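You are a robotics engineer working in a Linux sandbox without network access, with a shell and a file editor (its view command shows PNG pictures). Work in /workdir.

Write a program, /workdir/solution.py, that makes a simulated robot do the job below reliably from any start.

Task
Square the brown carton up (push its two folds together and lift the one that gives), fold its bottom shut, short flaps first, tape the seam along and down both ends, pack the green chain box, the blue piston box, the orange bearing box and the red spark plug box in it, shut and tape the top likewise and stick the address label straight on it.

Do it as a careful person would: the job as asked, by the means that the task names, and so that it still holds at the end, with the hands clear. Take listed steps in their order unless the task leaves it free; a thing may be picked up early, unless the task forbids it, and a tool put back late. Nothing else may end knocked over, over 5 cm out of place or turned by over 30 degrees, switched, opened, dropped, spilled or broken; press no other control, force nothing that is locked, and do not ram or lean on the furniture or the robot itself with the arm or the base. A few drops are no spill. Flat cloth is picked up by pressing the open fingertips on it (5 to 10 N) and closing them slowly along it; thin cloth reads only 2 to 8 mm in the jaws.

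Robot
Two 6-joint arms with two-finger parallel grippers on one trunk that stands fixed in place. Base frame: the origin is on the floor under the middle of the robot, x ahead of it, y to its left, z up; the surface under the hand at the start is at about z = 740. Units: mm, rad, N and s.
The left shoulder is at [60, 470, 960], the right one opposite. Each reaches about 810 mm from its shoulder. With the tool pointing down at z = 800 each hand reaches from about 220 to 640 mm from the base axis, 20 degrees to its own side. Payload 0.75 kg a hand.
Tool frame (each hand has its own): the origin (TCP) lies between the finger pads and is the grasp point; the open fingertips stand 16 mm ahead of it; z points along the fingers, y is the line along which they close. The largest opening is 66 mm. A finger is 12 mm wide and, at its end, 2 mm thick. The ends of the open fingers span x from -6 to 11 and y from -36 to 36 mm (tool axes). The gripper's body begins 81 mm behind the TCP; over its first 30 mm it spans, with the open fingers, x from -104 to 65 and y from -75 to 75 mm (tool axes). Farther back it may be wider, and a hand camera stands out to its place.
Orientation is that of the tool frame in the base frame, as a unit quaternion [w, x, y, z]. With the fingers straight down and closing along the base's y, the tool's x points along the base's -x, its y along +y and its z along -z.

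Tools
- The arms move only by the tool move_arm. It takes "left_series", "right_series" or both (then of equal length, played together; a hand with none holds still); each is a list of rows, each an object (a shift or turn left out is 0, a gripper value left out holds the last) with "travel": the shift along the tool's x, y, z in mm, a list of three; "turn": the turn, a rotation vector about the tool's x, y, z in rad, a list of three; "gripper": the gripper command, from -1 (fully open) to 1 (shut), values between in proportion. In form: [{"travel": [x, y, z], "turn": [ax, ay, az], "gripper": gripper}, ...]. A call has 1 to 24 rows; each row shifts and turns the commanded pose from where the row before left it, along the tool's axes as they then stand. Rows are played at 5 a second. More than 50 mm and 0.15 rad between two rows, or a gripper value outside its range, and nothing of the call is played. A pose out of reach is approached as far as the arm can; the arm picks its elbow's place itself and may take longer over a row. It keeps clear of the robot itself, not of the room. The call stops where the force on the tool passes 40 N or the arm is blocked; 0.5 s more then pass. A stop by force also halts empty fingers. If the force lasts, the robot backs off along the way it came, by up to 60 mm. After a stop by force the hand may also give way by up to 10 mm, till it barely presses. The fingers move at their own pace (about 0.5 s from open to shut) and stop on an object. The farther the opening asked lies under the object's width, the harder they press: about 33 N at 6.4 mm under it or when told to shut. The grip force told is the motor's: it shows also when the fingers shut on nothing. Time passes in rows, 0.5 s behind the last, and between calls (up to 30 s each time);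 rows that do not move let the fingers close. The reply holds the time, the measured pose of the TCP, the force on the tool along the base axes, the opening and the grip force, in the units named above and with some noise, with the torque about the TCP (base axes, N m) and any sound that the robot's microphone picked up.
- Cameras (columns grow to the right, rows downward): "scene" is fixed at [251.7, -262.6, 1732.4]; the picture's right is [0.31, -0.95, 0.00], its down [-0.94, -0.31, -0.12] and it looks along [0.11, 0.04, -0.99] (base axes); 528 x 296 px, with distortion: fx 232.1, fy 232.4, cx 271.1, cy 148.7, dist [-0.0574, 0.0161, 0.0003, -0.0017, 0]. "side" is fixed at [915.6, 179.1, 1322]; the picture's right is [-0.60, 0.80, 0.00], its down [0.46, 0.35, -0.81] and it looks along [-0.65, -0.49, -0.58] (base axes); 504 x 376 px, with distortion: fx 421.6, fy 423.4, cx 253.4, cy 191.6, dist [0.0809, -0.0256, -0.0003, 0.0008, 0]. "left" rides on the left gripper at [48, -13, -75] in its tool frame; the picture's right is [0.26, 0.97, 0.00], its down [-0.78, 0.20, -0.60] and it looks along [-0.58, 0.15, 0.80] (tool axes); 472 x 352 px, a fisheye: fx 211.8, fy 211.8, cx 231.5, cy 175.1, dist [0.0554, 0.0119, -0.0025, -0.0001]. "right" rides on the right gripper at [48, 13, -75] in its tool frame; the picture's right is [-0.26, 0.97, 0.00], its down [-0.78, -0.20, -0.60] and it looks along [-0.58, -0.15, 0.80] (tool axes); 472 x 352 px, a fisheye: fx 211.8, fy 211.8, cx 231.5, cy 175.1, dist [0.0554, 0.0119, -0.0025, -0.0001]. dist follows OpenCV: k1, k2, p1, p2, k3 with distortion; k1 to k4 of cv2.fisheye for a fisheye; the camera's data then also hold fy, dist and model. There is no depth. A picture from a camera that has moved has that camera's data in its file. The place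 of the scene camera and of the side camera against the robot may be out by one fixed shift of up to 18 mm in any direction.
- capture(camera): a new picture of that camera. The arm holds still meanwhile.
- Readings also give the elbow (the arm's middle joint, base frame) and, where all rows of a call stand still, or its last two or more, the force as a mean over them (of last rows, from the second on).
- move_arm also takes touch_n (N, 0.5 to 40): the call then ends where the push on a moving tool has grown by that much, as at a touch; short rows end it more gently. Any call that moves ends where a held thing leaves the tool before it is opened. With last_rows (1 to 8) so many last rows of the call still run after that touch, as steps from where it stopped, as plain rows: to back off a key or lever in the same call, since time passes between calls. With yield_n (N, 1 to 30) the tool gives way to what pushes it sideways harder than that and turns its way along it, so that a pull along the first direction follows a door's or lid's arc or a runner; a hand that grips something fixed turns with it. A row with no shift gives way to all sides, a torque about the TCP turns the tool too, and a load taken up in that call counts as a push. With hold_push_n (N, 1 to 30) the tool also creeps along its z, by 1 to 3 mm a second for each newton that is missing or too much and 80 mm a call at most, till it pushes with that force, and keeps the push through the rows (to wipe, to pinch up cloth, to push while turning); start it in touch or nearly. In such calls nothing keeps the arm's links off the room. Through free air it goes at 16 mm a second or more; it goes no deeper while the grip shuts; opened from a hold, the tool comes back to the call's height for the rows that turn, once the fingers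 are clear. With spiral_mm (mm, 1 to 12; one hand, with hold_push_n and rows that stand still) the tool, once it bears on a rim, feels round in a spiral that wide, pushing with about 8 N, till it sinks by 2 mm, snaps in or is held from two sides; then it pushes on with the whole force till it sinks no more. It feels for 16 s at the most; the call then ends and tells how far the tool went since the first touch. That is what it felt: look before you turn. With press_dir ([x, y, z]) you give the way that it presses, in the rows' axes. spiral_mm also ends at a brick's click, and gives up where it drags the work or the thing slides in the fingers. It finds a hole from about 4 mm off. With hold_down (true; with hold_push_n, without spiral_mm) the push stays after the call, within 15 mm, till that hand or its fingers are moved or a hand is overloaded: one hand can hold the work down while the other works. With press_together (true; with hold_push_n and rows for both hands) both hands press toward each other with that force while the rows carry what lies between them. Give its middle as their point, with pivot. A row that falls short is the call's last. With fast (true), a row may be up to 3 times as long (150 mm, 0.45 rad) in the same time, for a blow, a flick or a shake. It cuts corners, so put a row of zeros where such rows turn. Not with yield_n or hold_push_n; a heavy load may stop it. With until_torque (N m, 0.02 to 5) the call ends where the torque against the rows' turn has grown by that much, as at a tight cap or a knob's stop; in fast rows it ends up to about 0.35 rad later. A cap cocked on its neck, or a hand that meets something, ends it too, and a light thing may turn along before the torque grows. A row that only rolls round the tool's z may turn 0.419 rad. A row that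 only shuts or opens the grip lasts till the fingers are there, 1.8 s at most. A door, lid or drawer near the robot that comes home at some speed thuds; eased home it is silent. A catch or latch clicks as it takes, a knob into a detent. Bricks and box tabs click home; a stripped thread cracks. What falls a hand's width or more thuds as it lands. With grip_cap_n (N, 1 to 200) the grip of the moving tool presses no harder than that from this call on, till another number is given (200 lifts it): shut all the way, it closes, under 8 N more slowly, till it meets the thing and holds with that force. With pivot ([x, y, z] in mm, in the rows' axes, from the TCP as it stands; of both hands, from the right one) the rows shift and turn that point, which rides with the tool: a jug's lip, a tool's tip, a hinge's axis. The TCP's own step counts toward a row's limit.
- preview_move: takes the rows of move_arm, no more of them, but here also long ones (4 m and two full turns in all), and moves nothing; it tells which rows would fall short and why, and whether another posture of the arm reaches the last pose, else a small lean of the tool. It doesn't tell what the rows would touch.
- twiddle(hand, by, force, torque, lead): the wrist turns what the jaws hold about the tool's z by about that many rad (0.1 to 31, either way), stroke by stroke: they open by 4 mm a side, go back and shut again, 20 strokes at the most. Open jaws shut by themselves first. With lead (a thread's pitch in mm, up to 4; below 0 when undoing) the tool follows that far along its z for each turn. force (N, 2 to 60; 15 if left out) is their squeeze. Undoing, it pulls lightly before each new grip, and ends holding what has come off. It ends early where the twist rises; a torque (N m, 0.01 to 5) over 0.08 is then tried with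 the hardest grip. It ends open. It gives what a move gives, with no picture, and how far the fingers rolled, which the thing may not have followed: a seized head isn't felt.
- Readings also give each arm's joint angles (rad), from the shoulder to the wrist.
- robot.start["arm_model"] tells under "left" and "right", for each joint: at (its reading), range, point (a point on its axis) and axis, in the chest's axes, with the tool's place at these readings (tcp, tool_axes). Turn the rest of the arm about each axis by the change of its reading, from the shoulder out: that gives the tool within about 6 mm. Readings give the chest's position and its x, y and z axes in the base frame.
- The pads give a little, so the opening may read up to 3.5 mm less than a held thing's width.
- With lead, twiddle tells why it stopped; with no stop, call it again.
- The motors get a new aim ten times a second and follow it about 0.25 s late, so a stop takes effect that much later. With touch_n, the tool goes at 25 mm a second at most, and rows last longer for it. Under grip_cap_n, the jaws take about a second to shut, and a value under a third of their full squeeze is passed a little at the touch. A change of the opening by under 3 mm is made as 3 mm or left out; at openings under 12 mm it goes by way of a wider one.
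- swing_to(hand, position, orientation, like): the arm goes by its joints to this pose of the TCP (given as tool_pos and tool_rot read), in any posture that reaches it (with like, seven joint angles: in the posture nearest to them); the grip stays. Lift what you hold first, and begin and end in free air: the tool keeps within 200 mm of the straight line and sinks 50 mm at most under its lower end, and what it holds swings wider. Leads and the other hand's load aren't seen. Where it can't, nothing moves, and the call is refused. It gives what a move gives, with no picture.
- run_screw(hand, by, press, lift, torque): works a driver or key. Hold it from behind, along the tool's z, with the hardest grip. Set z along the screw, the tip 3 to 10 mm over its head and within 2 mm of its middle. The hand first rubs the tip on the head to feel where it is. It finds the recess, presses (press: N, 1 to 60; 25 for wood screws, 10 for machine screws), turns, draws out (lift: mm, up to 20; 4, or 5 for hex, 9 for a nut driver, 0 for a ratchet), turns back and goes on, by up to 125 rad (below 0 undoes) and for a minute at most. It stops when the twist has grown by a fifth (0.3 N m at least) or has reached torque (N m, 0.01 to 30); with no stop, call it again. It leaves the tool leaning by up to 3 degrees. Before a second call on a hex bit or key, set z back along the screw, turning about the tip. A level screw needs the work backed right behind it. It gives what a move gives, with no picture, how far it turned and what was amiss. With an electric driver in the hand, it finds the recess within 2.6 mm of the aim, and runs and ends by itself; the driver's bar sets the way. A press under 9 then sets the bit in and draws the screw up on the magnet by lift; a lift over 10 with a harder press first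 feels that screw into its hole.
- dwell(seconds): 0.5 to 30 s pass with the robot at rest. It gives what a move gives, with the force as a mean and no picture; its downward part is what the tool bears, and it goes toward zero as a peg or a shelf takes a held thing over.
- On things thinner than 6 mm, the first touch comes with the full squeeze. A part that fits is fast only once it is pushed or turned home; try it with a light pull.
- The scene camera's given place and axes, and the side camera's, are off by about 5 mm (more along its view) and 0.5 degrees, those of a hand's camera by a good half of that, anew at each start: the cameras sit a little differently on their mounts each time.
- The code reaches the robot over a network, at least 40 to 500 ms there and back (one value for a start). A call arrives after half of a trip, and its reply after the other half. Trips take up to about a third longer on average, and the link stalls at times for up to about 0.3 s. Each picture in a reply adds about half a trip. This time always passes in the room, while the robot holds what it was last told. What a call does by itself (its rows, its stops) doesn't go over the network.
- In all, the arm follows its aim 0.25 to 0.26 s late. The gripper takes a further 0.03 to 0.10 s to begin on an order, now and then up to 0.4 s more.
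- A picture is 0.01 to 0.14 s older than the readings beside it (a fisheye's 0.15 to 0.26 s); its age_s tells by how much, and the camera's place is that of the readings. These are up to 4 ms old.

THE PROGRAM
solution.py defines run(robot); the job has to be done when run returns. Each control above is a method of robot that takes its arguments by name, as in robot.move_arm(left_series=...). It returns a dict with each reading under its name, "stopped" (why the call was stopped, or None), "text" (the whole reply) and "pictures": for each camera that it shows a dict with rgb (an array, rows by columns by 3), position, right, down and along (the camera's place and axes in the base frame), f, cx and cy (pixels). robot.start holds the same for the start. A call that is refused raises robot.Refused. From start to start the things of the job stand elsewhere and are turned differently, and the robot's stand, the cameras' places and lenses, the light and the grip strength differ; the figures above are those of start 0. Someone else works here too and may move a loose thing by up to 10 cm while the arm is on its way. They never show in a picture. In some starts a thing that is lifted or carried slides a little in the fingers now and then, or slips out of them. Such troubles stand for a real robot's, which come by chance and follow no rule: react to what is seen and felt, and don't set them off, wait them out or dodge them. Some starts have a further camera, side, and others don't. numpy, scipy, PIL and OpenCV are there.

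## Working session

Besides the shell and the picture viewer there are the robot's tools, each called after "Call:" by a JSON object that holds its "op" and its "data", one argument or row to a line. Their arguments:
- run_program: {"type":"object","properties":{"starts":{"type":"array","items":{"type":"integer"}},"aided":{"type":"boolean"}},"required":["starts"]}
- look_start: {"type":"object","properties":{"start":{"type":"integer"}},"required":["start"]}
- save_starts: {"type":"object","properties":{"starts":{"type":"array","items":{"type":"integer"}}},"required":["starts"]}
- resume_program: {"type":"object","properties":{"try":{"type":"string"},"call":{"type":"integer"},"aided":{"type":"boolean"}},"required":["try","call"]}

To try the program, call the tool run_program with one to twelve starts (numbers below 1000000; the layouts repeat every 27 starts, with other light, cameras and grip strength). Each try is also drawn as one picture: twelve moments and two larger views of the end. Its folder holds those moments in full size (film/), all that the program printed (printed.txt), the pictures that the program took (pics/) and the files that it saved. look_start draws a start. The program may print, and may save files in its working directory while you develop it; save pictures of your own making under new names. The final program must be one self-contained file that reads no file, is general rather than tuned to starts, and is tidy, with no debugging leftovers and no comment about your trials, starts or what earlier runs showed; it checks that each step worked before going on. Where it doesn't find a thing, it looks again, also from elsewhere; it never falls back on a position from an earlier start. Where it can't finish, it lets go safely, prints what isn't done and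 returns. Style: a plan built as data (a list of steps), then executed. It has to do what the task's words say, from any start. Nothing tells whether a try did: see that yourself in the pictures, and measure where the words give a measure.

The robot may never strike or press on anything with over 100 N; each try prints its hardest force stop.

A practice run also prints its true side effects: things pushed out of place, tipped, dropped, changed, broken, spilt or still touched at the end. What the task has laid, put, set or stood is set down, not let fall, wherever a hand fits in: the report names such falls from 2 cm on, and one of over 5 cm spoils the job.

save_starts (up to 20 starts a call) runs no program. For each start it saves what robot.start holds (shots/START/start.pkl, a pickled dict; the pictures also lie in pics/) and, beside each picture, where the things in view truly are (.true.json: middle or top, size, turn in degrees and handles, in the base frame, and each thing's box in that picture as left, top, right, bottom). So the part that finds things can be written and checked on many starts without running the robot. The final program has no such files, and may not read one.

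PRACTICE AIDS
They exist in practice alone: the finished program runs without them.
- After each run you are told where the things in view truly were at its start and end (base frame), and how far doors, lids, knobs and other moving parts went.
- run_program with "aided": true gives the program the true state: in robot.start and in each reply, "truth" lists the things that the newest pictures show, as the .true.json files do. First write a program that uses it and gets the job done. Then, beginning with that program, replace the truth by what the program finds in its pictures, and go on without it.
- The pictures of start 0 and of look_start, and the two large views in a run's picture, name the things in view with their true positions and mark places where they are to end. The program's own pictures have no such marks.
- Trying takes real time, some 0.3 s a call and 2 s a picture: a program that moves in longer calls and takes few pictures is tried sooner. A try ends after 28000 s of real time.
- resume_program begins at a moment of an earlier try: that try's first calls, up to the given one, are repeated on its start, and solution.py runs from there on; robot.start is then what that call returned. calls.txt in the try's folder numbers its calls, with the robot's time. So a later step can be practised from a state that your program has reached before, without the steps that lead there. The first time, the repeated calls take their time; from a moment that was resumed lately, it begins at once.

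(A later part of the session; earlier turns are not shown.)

```bash
cd /workdir; cat dev/src/6_*.py dev/src/8_*.py dev/harness.py
```

```text
# ---------------------------------------------------------------- getting about in the room

STAND = solid(pose(), (-400, -700, 0), (170, 700, 835))
FIXTURES = [solid(pose(), (-100, -900, 0), (1100, 900, TABLE)), STAND]
REACH = norm(UPPER_ARM) + FOREARM


def overlook(x, y, z, toward, tilt):
    """A tool pose whose camera looks in a level direction, the fingers tilted that way from the vertical."""
    return pose((x, y, z), axes(leaning(heading(toward), -tilt), x=-heading(toward)))


def back(T, distance):
    return shift(T, -distance * T[:3, 2])


def ease(arm, way, solids, opening=None, load=None):
    """The least room that an arm has to spare along a way, in mm. The fingers may touch things."""
    least, last = 99.0, None
    for aim in as_aims(way):
        q = arm.solve(aim.pose)
        if q is None or (last is not None and np.abs(q - last).max() > 1.7):
            return -99.0
        reserve = REACH - norm(back(aim.pose, HAND)[:3, 3] - arm.shoulder)
        strain = np.abs(arm.yielding(q, 0, aim.push)[2, 0]) if aim.push.any() else 0
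        balls = arm.balls(q, opening, load)
        room = min(gaps(balls[TIPS:], solids).min(), gaps(balls, [STAND]).min() - 10)
        least, last = min(least, reserve, 150 * arm.slack(q), room, 1000 * (0.145 - strain)), q
        if least < -20:
            break
    return least


def best(options, rate, enough=12, what="move"):
    """The first option that is rated high enough, else the best one, if that will do at all."""
    rated = []
    for option in options:
        rated.append((rate(option), option))
        if rated[-1][0] >= enough:
            return option
    rating, option = max(rated, key=lambda pair: pair[0], default=(-99, None))
    if rating < 0:
        raise Trouble("there is no room or reach to " + what)
    return option


def spaced(arm, corners):
    """Joint angles along a chain of straight legs, one for each row, slowing down at the end."""
    path = corners[:1]
    for a, b in zip(corners, corners[1:]):
        far, turn = apart(arm.forward(a), arm.forward(b))
        rows = int(max(np.abs(b - a).max() / 0.13, far / 38, turn / 0.125)) + 1
        path += [a + (b - a) * k for k in np.arange(1, rows + 1) / rows]
    return path[:-1] + [path[-2] + (path[-1] - path[-2]) * k for k in (0.6, 0.9, 1)]


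def routes(arm, q, solids):
    """Ways to the joint angles q that keep off the solids, with the arm's balls along them; short ones first."""
    def detours(start):
        T = arm.forward(start)
        home = unit((arm.shoulder - T[:3, 3]) * [1, 1, 0])
        offsets = [60 * Z, -60 * T[:3, 2], 130 * Z + 30 * home, 165 * Z, 60 * Z + 120 * home, 220 * Z + 110 * home]
        vias = [arm.solve(shift(T, offset)) for offset in offsets]
        return [[]] + [[via] for via in vias if via is not None and np.abs(via - start).max() < 1.5]

    def length(corners):
        return sum(np.abs(b - a) @ [3, 3, 2, 1, 1, 0.5] + 0.2 for a, b in zip(corners, corners[1:]))

    rest = arm.solve(overlook(330, -330 * arm.side, 1090, 0, 0))
    plans = [[arm.aim, *out, *middle, *into, q]
             for out, middle, into in product(detours(arm.aim), ([], [rest]), detours(q))]
    margin = np.minimum(np.minimum(gaps(arm.balls(arm.aim), solids), gaps(arm.balls(q), solids)), 28) - 3
    for corners in sorted(plans, key=length):
        path = spaced(arm, corners)
        balls = np.array([arm.balls(step) for step in path])
        if (gaps(balls, solids) >= margin).all():
            yield path, balls


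def timed(found, waits):
    """The arms' routes brought to one length, each after its wait."""
    length = max(waits[arm] + len(path) for arm, (path, _) in found.items())
    rows = {arm: (np.arange(length) - waits[arm]).clip(0, len(path) - 1) for arm, (path, _) in found.items()}
    return {arm: ([path[i] for i in rows[arm]], balls[rows[arm]]) for arm, (path, balls) in found.items()}


def passage(rig, goals, solids):
    """Paths for the arms to their goals that keep off the solids and off each other; None if there are none."""
    ends = [[arm.balls(q) for q in (arm.aim, goals.get(arm, arm.aim))] for arm in rig.arms]
    margin = min(clearance(ends[0][0], ends[1][0]), max(clearance(ends[0][1], ends[1][1]), 8), 28) - 3
    makers = [routes(arm, goals[arm], solids) if arm in goals else iter([([arm.aim], arm.balls(arm.aim)[None])])
              for arm in rig.arms]
    known, tried = [[], []], set()
    for count in (1, 2, 5, 14):
        for found, maker in zip(known, makers):
            found += islice(maker, count - len(found))
        for i, j in sorted(set(product(*(range(len(found)) for found in known))) - tried, key=sum):
            tried.add((i, j))
            found = {rig.left: known[0][i], rig.right: known[1][j]}
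            for first in [None, *(rig.arms if len(goals) > 1 else ())]:
                waits = {arm: len(found[first][0]) if first and arm is not first else 0 for arm in rig.arms}
                both = timed(found, waits)
                if all(clearance(a, b) >= margin for a, b in zip(both[rig.left][1], both[rig.right][1])):
                    return {arm: [(q, NONE) for q in both[arm][0][1:]] for arm in goals}
    return None


def viewpoints(arm, point, distance, toward=None):
    """Tool poses from which the hand's camera sees a point well, the handiest first."""
    home = bearing(arm.shoulder - point) if toward is None else toward
    options = []
    for tilt, swing, roll in product((15, 28, 40, 52), (0, -35, 35), range(0, 360, 45)):
        R = axes(leaning(heading(home + swing), tilt), x=heading(home + roll))
        T = pose(point - R @ [-20, 0, distance], R)
        q = arm.solve(T)
        if q is not None:
            options.append((abs(tilt - 28) / 10 + abs(swing) / 35 + np.abs(q - arm.aim)[3:].sum(), T))
    return [T for _, T in sorted(options, key=lambda option: option[0])]


SURVEY = [((380, 300, 1000, 0, -20), (380, -420, 1010, 0, -20)),
          ((400, 130, 980, 50, -15), (420, -300, 980, -60, -15)),
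          ((320, 20, 980, -55, 0), (330, -450, 960, 20, 15)),
          ((300, 150, 990, -20, -15), (300, -230, 990, 20, -15)),
          ((350, 330, 970, -70, 10), (320, -60, 970, 55, 0)),
          ((460, 200, 990, -130, -5), (460, -220, 990, 130, -5))]


class Bench:
    """The robot, and what it knows of the things on the table."""

    def __init__(self, robot):
        self.rig = Rig(robot)
        self.left, self.right = self.arms = self.rig.arms
        self.move, self.slide, self.grip = self.rig.move, self.rig.slide, self.rig.grip
        self.gun, self.label, self.flat, self.leaflet = tape_gun(), address_label(), flat_carton(), poster()
        self.boxes = {name: small_box(name, *size) for name, size in BOXES.items()}
        self.loose = [self.gun, self.label, self.flat, *self.boxes.values()]
        self.carton = self.edge = self.spots = self.station = None
        self.held = {}

    def things(self, *but):
        """The solids of the things that lie on the table."""
        things = [t for t in (*self.loose, self.leaflet) if t.pose is not None and t not in (*but, *self.held.values())]
        return [part for thing in things for part in thing.solids()]

    def solids(self, *but):
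        carton = self.carton.solids() if self.carton and self.carton not in but else []
        return FIXTURES + self.things(*but) + carton

    def travel(self, poses, opening=None):
        """Brings the tools to these poses through free air."""
        goals = {arm: arm.solve(as_aims(T)[0].pose) for arm, T in poses.items()}
        if any(q is None for q in goals.values()):
            raise Trouble("a pose is out of reach")
        grips = {} if opening is None else dict.fromkeys(poses, opening)
        for arm in grips:
            arm.opening = opening
        for arm, other in (self.arms, self.arms[::-1]):
            if other not in goals and other not in self.busy and clearance(
                    arm.balls(goals[arm]), other.balls(other.aim)) < 60:
                goals[other] = other.solve(self.resting(other))
        paths = passage(self.rig, goals, self.solids())
        if paths is None:
            raise Trouble("there is no free way for the arm")
        self.rig.play(paths, grips)
        for arm in paths:
            if not arm.load.weight:
                arm.learn()

    @property
    def busy(self):
        """The arms that hold something, or press on something."""
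        return [arm for arm in self.arms if arm in self.held or arm.push.any()]

    def resting(self, arm):
        return overlook(320, -330 * arm.side, 1040, 0, 0)

    def rest(self, *arms):
        self.travel({arm: self.resting(arm) for arm in arms}, OPEN)

    def observe(self, point, arms, distance=170, toward=None):
        """Pictures of a point, one from each of these hands."""
        poses, solids = {}, self.solids()
        for arm in arms:
            other = self.rig.other(arm)
            busy = other in poses or other in self.busy
            beside = other.balls(other.solve(poses[other]) if other in poses else other.aim)

            def rate(T):
                room = min(ease(arm, T, solids, OPEN), gaps(arm.balls(arm.solve(T), OPEN), solids).min() - 15)
                return min(room, clearance(arm.balls(arm.solve(T), OPEN), beside) - 25) if busy else room
            options = (T for far in (0, 70, 150) for T in viewpoints(arm, point, distance + far, toward))
            poses[arm] = best(options, rate, what="look")
        self.travel(poses, OPEN)
        return [self.rig.look(arm) for arm in arms]

    def sweep(self, rise=0):
        """Pictures of the whole table."""
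        views = []
        for pair in SURVEY:
            self.travel({arm: shift(overlook(*entry), rise * Z) for arm, entry in zip(self.arms, pair)}, OPEN)
            views += [self.rig.look(arm) for arm in self.arms]
        return views

    def taken(self, thing):
        """The solids of the other things, where this one cannot be."""
        return self.solids(thing, self.flat)[len(FIXTURES):]

    def search(self, thing):
        """Finds a thing that is not where it was: from two sides near there, then all over the table."""
        arm = min(self.arms, key=lambda a: norm(a.shoulder - thing.place))
        home = bearing(arm.shoulder - thing.place)
        views = [view for turn in (-50, 50) for view in self.observe(thing.place, [arm], 230, home + turn)]
        if not thing.find(views, 170, self.taken(thing)):
            if not thing.find(self.sweep(40), taken=self.taken(thing)):
                raise Trouble("the %s is not to be seen" % thing.name)

    def confirm(self, thing, views):
        """Finds a thing anew in fresh pictures; tells whether it still lies where it was thought to."""
        old = thing.pose
        if not thing.find(views, 15, self.taken(thing)):
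            self.search(thing)
            return False
        return norm(thing.place - old[:3, 3]) < 12

    def locate(self, cartons, reach=20, turn=6, arms=None):
        """Looks at the carton, and takes the one among these that fits the pictures best."""
        self.carton = cartons[len(cartons) // 2]
        middle = np.mean([hinge[:3, 3] for hinge in self.carton.hinges()], 0)
        views = self.observe(middle, arms or self.arms[::-1], 190)
        self.carton, contrast = likeliest(views, cartons, reach, turn)
        return views


# ---------------------------------------------------------------- the plan

Step = namedtuple("Step", "what action arguments", defaults=[()])


def closing(side):
    return [Step("fold the %s short flaps" % side, fold_short_flaps),
            Step("fold the %s long flaps" % side, fold_long_flaps),
            Step("take the tape gun for the " + side, take_gun),
            Step("tape the %s seam" % side, tape_seam),
            Step("put the tape gun back after the " + side, return_gun),
            Step("inspect the %s tape" % side, inspect_tape)]


PLAN = [Step("find the things", survey),
        Step("clear a place to work", clear_station),
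        Step("bring the flat carton within reach", position_carton),
        Step("square the carton up", square_up),
        Step("stand it on its top flaps", stand_up),
        Step("bend it past square", overfold_walls),
        Step("carry it to the work place", carry_to_station),
        Step("spread the bottom long flaps", spread_long_flaps),
        *closing("bottom"),
        Step("turn the carton upright", turn_over),
        Step("spread the top long flaps", spread_long_flaps),
        Step("push the carton aside", push_carton, [(-25, -150, 0)]),
        Step("pack the orange bearing box", pack, ["orange bearing box", [0], 43, 13, 8]),
        Step("pack the blue piston box", pack, ["blue piston box", [180], -14, -6, 8]),
        Step("pack the green chain box", pack, ["green chain box", [90, 270], -3, 0, 50]),
        Step("pack the red spark plug box", pack, ["red spark plug box", [90, 270], -2, 0, 72]),
        Step("push the carton back", push_carton, [(0, 0, 0)]),
        *closing("top"),
        Step("stick the address label on", stick_label),
        Step("take the hands clear", clear_hands)]


def execute(bench, plan):
    for step in plan:
        step.action(bench, *step.arguments)


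def run(robot):
    execute(Bench(robot), PLAN)


# ================= development harness =================
import pickle, time, traceback, os, glob, copy
np.set_printoptions(suppress=True,linewidth=200)
class Spy:
    def __init__(s, robot):
        s.robot=robot; s.start=robot.start; s.Refused=robot.Refused; s.n=0; s.pics=[]; s.truth={}; s.fresh={}; s.clock=robot.start.get('clock',0)
        s.f=open('log.txt','w'); s.t0=time.time(); s.rig=None; s.rec=[]; s.see(robot.start); s.last=robot.start; s.step=''
    def see(s,r):
        t=r.get('truth')
        if t:
            t=t['things'] if isinstance(t,dict) else t
            s.fresh={x['name']:x for x in t}; s.truth.update(s.fresh)
    def log(s,*a): print(*[np.round(x,1) if isinstance(x,(np.ndarray,float)) else x for x in a],file=s.f,flush=True)
    def capture(s,camera):
        r=s.robot.capture(camera=camera); s.n+=1; s.see(r)
        s.pics.append(dict(cam=camera,name='#%d'%s.n,pic=r['pictures'][camera],q={a.name:a.reading.copy() for a in s.rig.arms},w={a.name:a.width for a in s.rig.arms},truth=dict(s.fresh),n=s.n,step=s.step))
        return r
    def __getattr__(s,k):
        def call(**kw):
            r=getattr(s.robot,k)(**kw); s.n+=1; s.clock=r.get('clock',s.clock); s.last=r; return r
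        return call
    def report(s,arms):
        r=s.last; extra=[l for l in r['text'].split('\n') if not any(k in l for k in ['_tool_','_wrist_force','_ft_torque','_grip_width','_finger_force','_joint angles','_elbow','chest ','clock','joints allow','_mean force','stops so far'])]
        o=['%s %s e%s%s w%.1f'%(a.name[0].upper(),apply(a.at,16*Z).round().astype(int),a.miss.round().astype(int),' p%s'%a.push.round().astype(int) if a.push.any() else '',a.width) for a in arms]
        s.rec+=[(a.name,a.order.copy(),a.reading.copy(),a.sense.copy(),a.push.copy(),a.aim-a.zero,s.n) for a in arms]
        s.log('#%d %.0fs'%(s.n,s.clock),*o,*[e[:160] for e in extra])
    def state(s,cam=None):
        if cam: s.capture(cam)
        t=s.truth; ab=lambda k:''.join(w[0] for w in k.split()[2:] if w!='flap').upper()
        o=['%s:%d'%(ab(k),v['now']) for k,v in sorted(s.fresh.items()) if 'now' in v]
        for k in ('brown carton','brown carton inside','red tape gun'):
            if k in s.fresh and (k!='red tape gun' or 'gun' in s.step or 'tape' in s.step): o.append('| %s %s y%s t%s'%(k.split()[-1],[int(x) for x in t[k].get('centre',t[k].get('top'))],t[k].get('yaw'),t[k].get('tilt')))
        for k in list(BOXES)+['address label']:
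            if k in s.fresh and k in s.step: o.append('| %s %s y%s t%s'%(k.split()[0],[int(x) for x in t[k]['centre']],t[k].get('yaw'),t[k].get('tilt')))
        s.log('   T#%d pic%d'%(s.n,len(s.pics)-1),*o)
    def dump(s,**kw): pickle.dump(dict(pics=s.pics,rec=s.rec,**kw),open('dump.pkl','wb'))
_send=Rig.send
def _spied(self,tracks,grips):
    try: _send(self,tracks,grips)
    finally: self.robot.report(list(tracks))
Rig.send=_spied
TRUE={'tape gun':('red tape gun',0),'flat carton':('brown carton',0),'address label':('address label',90)}
SPY=[]
_find=Thing.find
def _found(self,views,reach=None,taken=()):
    ok=_find(self,views,reach,taken); s=SPY[0]; k,dy=TRUE.get(self.name,(self.name,0)); t=s.truth.get(k)
    e='' if not(ok and t) else 'err %s %.1f'%((self.place[:2]-t['centre'][:2]).round(1),wrap(self.turn-t['yaw']-dy,self.period or 360))
    if reach or not ok: s.log('   find',self.name,ok,'%.2f'%self.score,'' if not ok else '%s %.0f'%(self.place[:2].round(),self.turn),e)
    return ok
Thing.find=_found
_likeliest=likeliest
def likeliest(views,cartons,reach,turn):
    t0=time.process_time(); c,k=_likeliest(views,cartons,reach,turn); s=SPY[0]
    mid=np.mean([h[:3,3] for h in c.hinges()],0); t=s.truth.get('brown carton inside'); w=s.truth.get('brown carton')
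    walls=np.array([apply(h,(0,0,-50.5-4*(i%2==0)*0)) for i,h in enumerate(c.hinges())])
    e=''
    if w:
        d=walls-w['centre']; i=norm(d[::2]).argmin()*2; e='err %s %.1f'%(d[i].round(),wrap(bearing(c.along)-w['yaw'],180))
    s.log('   locate %s y%.0f shear %.0f short %.0f long %.0f k%.2f %.1fs'%(c.pose[:3,3].round(),bearing(c.along),c.shear,c.short,c.long,k,time.process_time()-t0),e); s.state()
    s.located.append((len(s.pics),len(views),[dict(vars(x)) for x in cartons],reach,turn))
    return c,k

def roller_truth(spy,bench):
    spy.capture('scene'); g=spy.fresh.get('red tape gun'); w=spy.truth['brown carton']
    if not g: return spy.log('   gun unseen')
    arm=bench.right; G=arm.at@inverse(GUN_HANGING); c=np.array(g['centre']); h=np.array(g['handles'][0])
    def res(v):
        R=G[:3,:3]@Rotation.from_rotvec(v).as_matrix()
        return np.r_[h-c-R@[-93.5,-18,0],1.5*(np.degrees(np.arccos(abs(R[2,2])))-g['tilt']),v*12]
    v=least_squares(res,np.zeros(3)).x; R=G[:3,:3]@Rotation.from_rotvec(v).as_matrix()
    C=bench.carton; yaw=bearing(C.along); yaw+=wrap(w['yaw']-yaw,180); F=on_table(*w['centre'][:2],yaw)
    F=F@pose((0,72*np.sign(apply(inverse(F),C.pose[:3,3])[1]),C.rim))
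    f=lambda p:apply(inverse(F),p).round().astype(int)
    spy.log('      roller true',f(c+R@[141.5,-50.5,0]),'model',apply(inverse(C.pose@pose(C.rim*Z)),apply(G,ROLLER)).round().astype(int),'aim',apply(inverse(C.pose@pose(C.rim*Z)),apply(arm.goal@inverse(GUN_HANGING),ROLLER)).round().astype(int),'twist',np.degrees(v).round().astype(int),'carton',apply(inverse(C.pose),F[:3,3])[:2].round().astype(int),round(yaw-bearing(C.along)))
_move=Rig.move
def _traced(self,ways,*a,**k):
    _move(self,ways,*a,**k); spy=SPY[0]
    if TRACE and spy.step.startswith('tape') and self.right in ways and spy.truth: roller_truth(spy,spy.bench)
Rig.move=_traced
def _enc(b,v):
    if isinstance(v,Arm): return ('@arm',v.name)
    if isinstance(v,Thing): return ('@thing',v.name)
    if isinstance(v,Carton): return ('@carton',dict(vars(v)))
    if isinstance(v,Load): return ('@load',tuple(v))
    if isinstance(v,dict): return ('@dict',[(_enc(b,k),_enc(b,x)) for k,x in v.items()])
    if isinstance(v,list): return [_enc(b,x) for x in v]
    return v
def _things(b): return {t.name:t for t in (b.gun,b.label,b.flat,b.leaflet,*b.boxes.values())}
def _dec(b,v):
    if isinstance(v,list): return [_dec(b,x) for x in v]
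    if isinstance(v,tuple) and v and isinstance(v[0],str):
        if v[0]=='@arm': return getattr(b,v[1])
        if v[0]=='@thing': return _things(b)[v[1]]
        if v[0]=='@carton': return Carton(**v[1])
        if v[0]=='@load': return Load(*v[1])
        if v[0]=='@dict': return {_dec(b,k):_dec(b,x) for k,x in v[1]}
    return v
def snapshot(b):
    return dict(arms={a.name:{k:_enc(b,v) for k,v in vars(a).items()} for a in b.arms},things={k:t.pose for k,t in _things(b).items()},
        bench={k:_enc(b,v) for k,v in vars(b).items() if k not in ('rig','arms','left','right','move','slide','grip','gun','label','flat','leaflet','boxes') and not callable(v)})
def restore(b,d):
    for a in b.arms: vars(a).update({k:_dec(b,v) for k,v in d['arms'][a.name].items()})
    for k,t in _things(b).items(): t.pose=d['things'][k]
    vars(b).update({k:_dec(b,v) for k,v in d['bench'].items()})
def key_of(r): return np.r_[r['clock'],r['left_joint angles'],r['right_joint angles']]
class Stop(Exception): pass
def print(*a,**k): __import__('builtins').print(*a,**(k or dict(file=SPY[0].f,flush=True)))
STOP=None; AGAIN=False; TRACE=False
def run(robot):
    spy=Spy(robot); SPY[:]=[spy]; spy.located=[]; first=0; snap=None; snaps=[]
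    if robot.start['clock']>1:
        key=key_of(robot.start); c=[]
        for f in glob.glob('/workdir/runs/*/keys.pkl'):
            c+=[(np.abs((k-key)*np.r_[0.02,np.ones(14)]).max(),f,i) for i,k in enumerate(pickle.load(open(f,'rb')))]
        d,f,i=min(c); all_=pickle.load(open(f.replace('keys','snaps'),'rb')); snap=all_['snaps'][i]; spy.start=all_['start']
        spy.n=snap['n']; first=[s.what for s in PLAN].index(snap['done'])+1; spy.truth={**snap['truth'],**spy.truth}; spy.log('resumed',f,snap['done'],'%.4f'%d)
    start={k:v for k,v in spy.start.items()}
    bench=Bench(spy); spy.rig=bench.rig; spy.bench=bench
    if snap: restore(bench,snap['state'])
    def keep():
        pickle.dump(dict(start=start,snaps=snaps),open('snaps.pkl','wb')); pickle.dump([s['key'] for s in snaps],open('keys.pkl','wb'))
    def wrapped(step):
        def action(bench,*a):
            spy.step=step.what; spy.log('==',step.what,'(%.0f min)'%((time.time()-spy.t0)/60))
            try: step.action(bench,*a)
            except Exception as e:
                spy.log('!! TROUBLE',repr(e),[x.name+':'+x.line[:50] for x in traceback.extract_tb(e.__traceback__)][1:-1][:4]); spy.state('scene')
                if 'side' in start['pictures']: spy.capture('side')
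                spy.bad=snapshot(bench)
                if not AGAIN or not isinstance(e,Trouble): raise Stop()
                raise
            spy.state('scene'); spy.dwell(seconds=0.5); snaps.append(dict(done=step.what,n=spy.n,key=key_of(spy.last),state=snapshot(bench),truth=dict(spy.truth))); keep()
            spy.log('   -> resume at',spy.n)
            if STOP and STOP in step.what: raise Stop()
        return step._replace(action=action)
    spy.bad=None
    try: execute(bench,[wrapped(s) for s in PLAN[first:]])
    except Stop: pass
    except Exception: spy.log(traceback.format_exc()[-600:])
    spy.dump(start=start,located=spy.located,state=spy.bad or snapshot(bench))
```

```bash
cd /workdir; sed -n 1,330p dev/src/7_*.py
```

```text
# ---------------------------------------------------------------- steps: finding things and handling boxes

def require(condition, complaint):
    if not condition:
        raise Trouble(complaint)


def level(T):
    """The pose on the table that lies under this one."""
    return on_table(*T[:2, 3], bearing(T[:3, 0]))


def survey(bench):
    """Calibrates both arms on pictures of the table, and finds everything on it."""
    views = bench.sweep()
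    for arm in bench.arms:
        learn_camera(arm, views)
    calibration = Calibration(bench.arms, views)
    calibration.refine((12, 6, 3, 1.5))
    for thing in bench.loose:
        thing.find(views, taken=bench.taken(thing))
    calibration.refine((3, 2, 1.5, 1), [thing.solids()[0] for thing in bench.loose[1:] if thing.pose is not None])
    for arm in bench.arms:
        arm.aim = arm.reading + arm.zero
    bench.edge = table_edge(views)
    bench.spots = table_spots(views, bench.edge)
    if not bench.leaflet.find(views):
        bench.leaflet.pose = on_table(bench.edge + 390, -140, 0)
    lost = [t for t in bench.loose if t.pose is None or not t.find(views, 15, bench.taken(t))]
    if lost:
        views = bench.sweep(50)
        for thing in lost:
            require(thing.find(views, taken=bench.taken(thing)), "the %s is not to be seen" % thing.name)
    x = max(385, bench.edge + 100)
    bench.station = on_table(x, -110 + 0.3 * (x - 385), 150)


def approach(bench, arm, thing, hold, distance):
    """Brings the open hand before a thing and makes sure of its place. hold() is the tool's pose in its frame."""
    for _ in range(4):
        grasp = hold()
        bench.travel({arm: back(thing.pose @ grasp, distance)}, OPEN)
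        if bench.confirm(thing, [bench.rig.look(arm)]):
            return grasp
    raise Trouble("the %s does not stay in its place" % thing.name)


def holds(box, tilt, offset=0):
    """The ways to take a box from above, in its frame; its middle lies by the offset along the tool's x."""
    height = box.parts[0][1][2]
    for turn, sense in product(range(0, 360, box.period), (1, -1) if tilt else (1,)):
        toward = heading(turn)
        yield tip((max(5, height - 26) + tilt / 10) * Z - offset * toward, leaning(toward, tilt), x=sense * toward)


def width_of(box):
    return 2 * box.parts[0][1][1]


def jaws_for(box):
    return min(OPEN, width_of(box) + 22)


def room_to_take(bench, arm, box, T, distance=105):
    """How much room an arm has to take a box, or to leave it, with its tool at T."""
    room = ease(arm, [back(T, distance), T, shift(T, 45 * Z)], bench.solids(box), jaws_for(box), Load())
    if room < 0:
        return room
    fingers = gaps(arm.balls(arm.solve(T), jaws_for(box))[:TIPS], bench.solids(box)[1:]).min()
    return min(room, 3 * fingers + 6)


def pick(bench, arm, box, hold):
    """Takes a box off the table, and returns the tool's pose in its frame."""
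    grasp = approach(bench, arm, box, hold, 105)
    T = box.pose @ grasp
    bench.move({arm: back(T, 45)}, {arm: jaws_for(box)}, step=20, settle=0)
    bench.move({arm: T}, step=9)
    bench.grip({arm: 0})
    require(abs(arm.width - width_of(box)) < 5, "the hand did not get the " + box.name)
    bench.held[arm], arm.load = box, Load(filling(box.solids(inverse(grasp)), 14))
    rise = arm.miss[2]
    bench.slide({arm: 45 * Z - 15 * T[:3, 2]})
    require(abs(arm.width - width_of(box)) < 5, "the %s slipped out of the hand" % box.name)
    return shift(grasp, np.clip(rise, -3, 6) * Z)


def release(bench, arm, opening):
    bench.grip({arm: opening})
    arm.load = Load()
    bench.held.pop(arm, None)


def relay(bench, box, near, suits):
    """Moves a box, with whichever hand can, to the spot nearest to a point where it suits."""
    def plan(takes):
        takes = [(arm, hold) for arm, hold in takes if box in bench.held.values()
                 or room_to_take(bench, arm, box, box.pose @ hold) > 4]
        spots = bench.spots[gaps(np.pad(bench.spots + 15 * Z, ((0, 0), (0, 1))), bench.solids(box)[1:])
                            > box.parts[0][1][0] + 18]
        for spot in spots[np.argsort(norm(spots - near))]:
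            for (arm, hold), swing in product(takes, (0, -30, 30, -70, 70)):
                lean = bearing(-hold[:3, 2] if hold[2, 2] > -0.99 else hold[:3, 0])
                place = on_table(*spot[:2], bearing(arm.shoulder - spot) + swing - lean)
                if room_to_take(bench, arm, box, place @ hold, 70) > 10 and suits(place):
                    return arm, hold, place
        raise Trouble("there is no place for the " + box.name)

    options = [(arm, hold) for tilt in (0, 20, 32, 42) for arm in bench.arms for hold in holds(box, tilt)]
    arm = plan(options)[0]
    hold = pick(bench, arm, box, lambda: plan([option for option in options if option[0] is arm])[1])
    place = plan([(arm, hold)])[2]
    bench.travel({arm: shift(place @ hold, 45 * Z)})
    bench.move({arm: place @ hold}, step=9)
    require(abs(arm.width - width_of(box)) < 5, "the %s slipped out of the hand" % box.name)
    box.pose = level(arm.at @ inverse(hold))
    release(bench, arm, jaws_for(box))
    bench.move({arm: back(arm.goal, 70)}, step=18, settle=0)


def first_stand(bench):
    """Where the carton is stood up: the frame at the left end of its front wall."""
    return on_table(bench.station[0, 3] - 60, bench.station[1, 3] + 65, -90)


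def clear_station(bench):
    """Moves boxes aside that lie where the carton is to be squared up or to stand."""
    zones = [solid(bench.station, (-LONG / 2, -SHORT / 2, -50), (LONG / 2, SHORT / 2, 99)),
             solid(first_stand(bench), (0, 0, -50), (310, SHORT, 99))]

    def room(box, T):
        return gaps(filling(box.solids(T), 8), zones).min()
    boxes = list(bench.boxes.values())
    course = (drag_course(bench, [box for box in boxes if room(box, box.pose) < 15], 1200)
              or drag_course(bench, boxes))
    require(course, "there is no place to square the carton up")
    in_way = [box for box in boxes if room(box, box.pose) < 15 or workable(
        bench, course[-1], [other for other in boxes if other is not box]) < 8]
    zones += [bench.flat.solids(T)[0] for T in course] + [solid(course[-1], (-225, -45, -50), (-100, 45, 99))]
    for box in sorted(in_way, key=lambda box: -box.place[1]):
        relay(bench, box, box.place + 40 * Y, lambda T: room(box, T) > 25)


# ---------------------------------------------------------------- steps: squaring the carton up

def at_fold(flat, side, x, z, tilt, force=0, down=0):
    """Open fingertips against a fold of the flat carton; side is 1 for the fold that gives and -1 for the other."""
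    outward = side * flat[:3, 0]
    T = tip(apply(flat, (x, 0, z)), leaning(outward, tilt), x=outward)
    return Aim(shift(T, 4 * T[:3, 0]), -force * outward - down * Z)


def squeezing(flat, sinks=(0, 0)):
    """The legs of both hands' ways that push the folds together and lift the one that gives."""
    def leg(z, tilt, x, height, force):
        return (at_fold(flat, -1, -100, z + sinks[0], tilt, force, force / 8),
                at_fold(flat, 1, x, height + sinks[1], 20, force))

    def arc(angle, tilt, force):
        return leg(2 + tilt / 12, tilt, 100 + 140 * cos(angle), 140 * sin(angle) - 4, force)
    return [[leg(3, 20, 240, 8, 0)], [leg(3, 20, 240, 8, 20)], [leg(3, 20, 240, 21, 20), leg(3, 20, 237, 40, 20)],
            [arc(22, 20, 18), arc(30, 20, 15), arc(40, 20, 12)],
            [arc(50, 32, 7), arc(60, 45, 5), arc(75, 45, 5), arc(90, 45, 5)],
            [leg(6, 45, 150, 135, 0), leg(6, 45, 190, 135, 0)]]


def hooking(flat, shear=39):
    """The right hand's way under the upper bottom flap of the lying carton, and on up with it."""
    def hand(y, z, slope):
        T = pose((140 * cos(shear) + 5, y, z), axes(Y * cos(slope) - Z * sin(slope), x=X))
        return flat @ T
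    top = 140 * sin(shear) + 2
    hook = [hand(-126, top + 50, 50), hand(-126, top + 13, 50), hand(-96, top + 14, 50)]
    return hook, [hand(-76, top + 42, 50), hand(-55, top + 72, 50)], [hand(-30, 262, 50), hand(-10, 272, 90)]


def workable(bench, flat, but=()):
    """The least room that the hands have for squaring the carton and standing it up, if it lies so."""
    middle, near = apply(flat, (70, 0, 0))[0], apply(flat, [(-110, 0, 0), (250, 0, 0)])[:, 0].min()
    if min(middle - 60, near - 42) < bench.edge:
        return -99
    solids, legs = bench.solids(bench.flat, *but), sum(squeezing(flat), [])
    rates = [lambda: ease(bench.left, [legs[0][0], legs[1][0], legs[-1][0]], solids, OPEN),
             lambda: ease(bench.right, [legs[i][1] for i in (0, 1, 3, 10)], solids, OPEN),
             lambda: ease(bench.right, sum(hooking(flat), []), solids, OPEN) + 4,
             lambda: gaps(filling(bench.flat.solids(flat), 20), solids[1:]).min() + 4,
             lambda: min(gaps(arm.balls(arm.solve(aim.pose), OPEN)[:TIPS], solids[1:]).min() - 6
                         for arm, aim in zip(bench.arms, legs[0]))]
    least = 99
    for rate in rates:
        least = min(least, rate())
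        if least < 0:
            break
    return least


def drag_course(bench, but=(), patience=4000):
    """The poses through which the flat carton is best dragged to where it can be worked on, if any."""
    start, outline = bench.flat.pose, filling(bench.flat.solids(pose()), 20)
    outline = outline[(np.abs(outline[:, :2] - (70, 0)) > (160, 110)).any(1)]
    middle, solids = apply(start, (70, 0, 0)), bench.solids(bench.flat, *but)[1:]
    queue, done = [(0, (0, 0, 0), 0, [])], set()
    while queue and len(done) < patience:
        cost, node, _, course = heapq.heappop(queue)
        if node in done:
            continue
        done.add(node)
        T = shift(about(middle, rz(8 * node[2])) @ start, (20 * node[0], 20 * node[1], 0))
        if workable(bench, T, but) > 10:
            return course + [T]
        cost += 8 * max(0, 8 - gaps(moved(T, outline), solids).min())
        for step in set(product((-1, 0, 1), repeat=3)):
            following = tuple(np.add(node, step))
            if following not in done:
                entry = cost + 20 * norm(np.array(step)), following, len(done), course + [T]
                heapq.heappush(queue, entry)
    return []


def find_flat(bench):
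    views = bench.observe(apply(bench.flat.pose, (70, 0, 0)), bench.arms[::-1], 200)
    if not bench.flat.find(views, 130):
        bench.search(bench.flat)


def position_carton(bench):
    """Drags the flat carton under two fingertips until both hands can get at its folds."""
    arm, flat = bench.right, bench.flat
    for _ in range(5):
        find_flat(bench)
        if workable(bench, flat.pose) > 3:
            return
        course, solids = drag_course(bench), bench.solids(flat)
        require(course, "there is no place to square the carton up")
        presses = [tip((100, 0, 8), leaning(toward, tilt), x=sense * toward)
                   for tilt in (0, 15, 30) for toward in (X, -Y, -X, Y) for sense in (1, -1)]
        press = best(presses, lambda P: ease(arm, [T @ P for T in course], solids, OPEN), what="drag the carton")
        bench.travel({arm: shift(course[0] @ press, 35 * Z)}, OPEN)
        bench.move({arm: [course[0] @ press, Aim(course[0] @ press, -8 * Z)]})
        bench.move({arm: [Aim(T @ press, -8 * Z) for T in course]}, step=9, turn=0.06)
        flat.pose = level(arm.at @ inverse(press))
        bench.slide({arm: 50 * Z})
    raise Trouble("the carton did not come to lie within reach")


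def square_up(bench):
    """Pushes the two folds together and lifts the one that gives."""
    flat = bench.flat.pose

    def beside(z, down=0):
        return {arm: at_fold(flat, side, 70 + side * 182, z, 20, down=down) for arm, side in zip(bench.arms, (-1, 1))}
    bench.travel(beside(40), OPEN)
    bench.move(beside(0, 4), step=8)
    sinks = [np.clip(arm.miss[2] - 4.5, -7, 7) for arm in bench.arms]
    for number, leg in enumerate(squeezing(flat, sinks)):
        bench.move(dict(zip(bench.arms, map(list, zip(*leg)))), step=5 if number < 3 else 9)
        if number == 1:
            require((bench.left.miss - bench.right.miss) @ flat[:3, 0] < 22, "the fingertips slid over a fold")
    bench.slide({bench.left: 60 * Z - 40 * flat[:3, 0], bench.right: 50 * Z + 30 * flat[:3, 0]}, step=20, settle=0)
    bench.loose.remove(bench.flat)
    bench.locate([lying(flat, shear) for shear in (30, 35, 39, 43, 48)])


def stand_up(bench):
    """Lifts the lying carton by a bottom flap and stands it on its top flaps."""
    arm, carton = bench.right, bench.carton
    flat = carton.pose @ inverse(lying(pose(), carton.shear).pose)
    hook, rise, lift = hooking(flat, carton.shear)
    bench.travel({arm: shift(hook[0], 15 * Z), bench.left: bench.resting(bench.left)}, OPEN)
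    bench.move({arm: hook + rise}, step=13)
    bench.grip({arm: 0})
    bench.move({arm: lift[0]}, step=16)
    require(1 < arm.width < 5, "the hand did not get the flap")
    across = SHORT * heading(carton.shear)
    T = first_stand(bench) @ pose((LONG / 2 + 4, 0, 222) + across, axes(-Z, x=X))
    bench.move({arm: [lift[1], shift(T, 50 * Z), shift(T, 15 * Z)]}, step=20)
    bench.move({arm: shift(T, -4 * Z)}, step=6)
    require(1 < arm.width < 5, "the flap slipped out of the hand")
    bench.grip({arm: 40})
    bench.slide({arm: 70 * Z}, step=18, settle=0)
    standing = Carton(first_stand(bench) @ pose(LONG / 2 * X + across / 2))
    bench.locate(standing.varied(shear=(33, 38, 43, 48, 53)), 28)


def overfold_walls(bench):
    """Holds the long flaps, and bends the carton past square so that its creases stay square."""
    left, right = bench.arms
    carton = bench.carton
    corner = carton.pose @ pose(-LONG / 2 * X - SHORT / 2 * heading(carton.shear))

    def hands(shear, rise):
        points = [(45, 0, 0), (LONG - 45, 0, 0) + SHORT * heading(shear)]
        return {arm: corner @ pose(point + (224 + rise) * Z, axes(leaning(side * X, 35), x=-side * X))
                for arm, point, side in zip(bench.arms, np.array(points), (-1, 1))}

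    def course(*stages):
        return {arm: [hands(*stage)[arm] for stage in stages] for arm in bench.arms}
    bench.travel(hands(carton.shear, 60), 44)
    bench.move(hands(carton.shear, 0))
    bench.grip({left: 0, right: 0})
    require(all(1 < arm.width < 6 for arm in bench.arms), "the hands did not get the flaps")
    bench.move(course((carton.shear, 32), *[(shear, 32) for shear in (60, 75, 90, 105, 120, 135, 151)]), step=18)
    require(all(1 < arm.width < 6 for arm in bench.arms), "a flap slipped out of the hand")
    bench.move(course(*[(shear, 32) for shear in (140, 125, 110, 90)], (90, 0)), step=16)
    bench.grip({left: 30, right: 30})
    bench.slide({left: 55 * Z, right: 55 * Z}, step=18, settle=0)
    square = Carton(corner @ pose((LONG / 2, SHORT / 2, 0)))
    bench.locate(square.varied(shear=(66, 76, 84, 90, 96)))
    require(bench.carton.shear > 70, "the carton sprang back")


def carry_to_station(bench):
    arm, carton = bench.right, bench.carton
    target = replace(carton, pose=bench.station @ pose(R=rz(180)))

    def course(sense):
        grasp = pose(51 * Z, axes(-Z, x=sense * X))
        start, end = carton.hinges()[0] @ grasp, target.hinges()[0] @ grasp
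        return [shift(start, 60 * Z), start] + [shift(between(start, end, k), 20 * Z) for k in (0, 0.5, 1)] + [end]
    way = best([course(-1), course(1)], lambda way: ease(arm, way, bench.solids(carton)))
    bench.travel({arm: way[0], bench.left: bench.resting(bench.left)}, 40)
    bench.move({arm: way[1]})
    bench.grip({arm: 0})
    require(1 < arm.width < 6, "the hand did not get the flap")
    bench.move({arm: way[2:]}, step=14)
    bench.grip({arm: 30})
    bench.slide({arm: 65 * Z}, step=18, settle=0)
    bench.locate(replace(carton, pose=bench.station).varied(shear=(80, 85, 90)))
```

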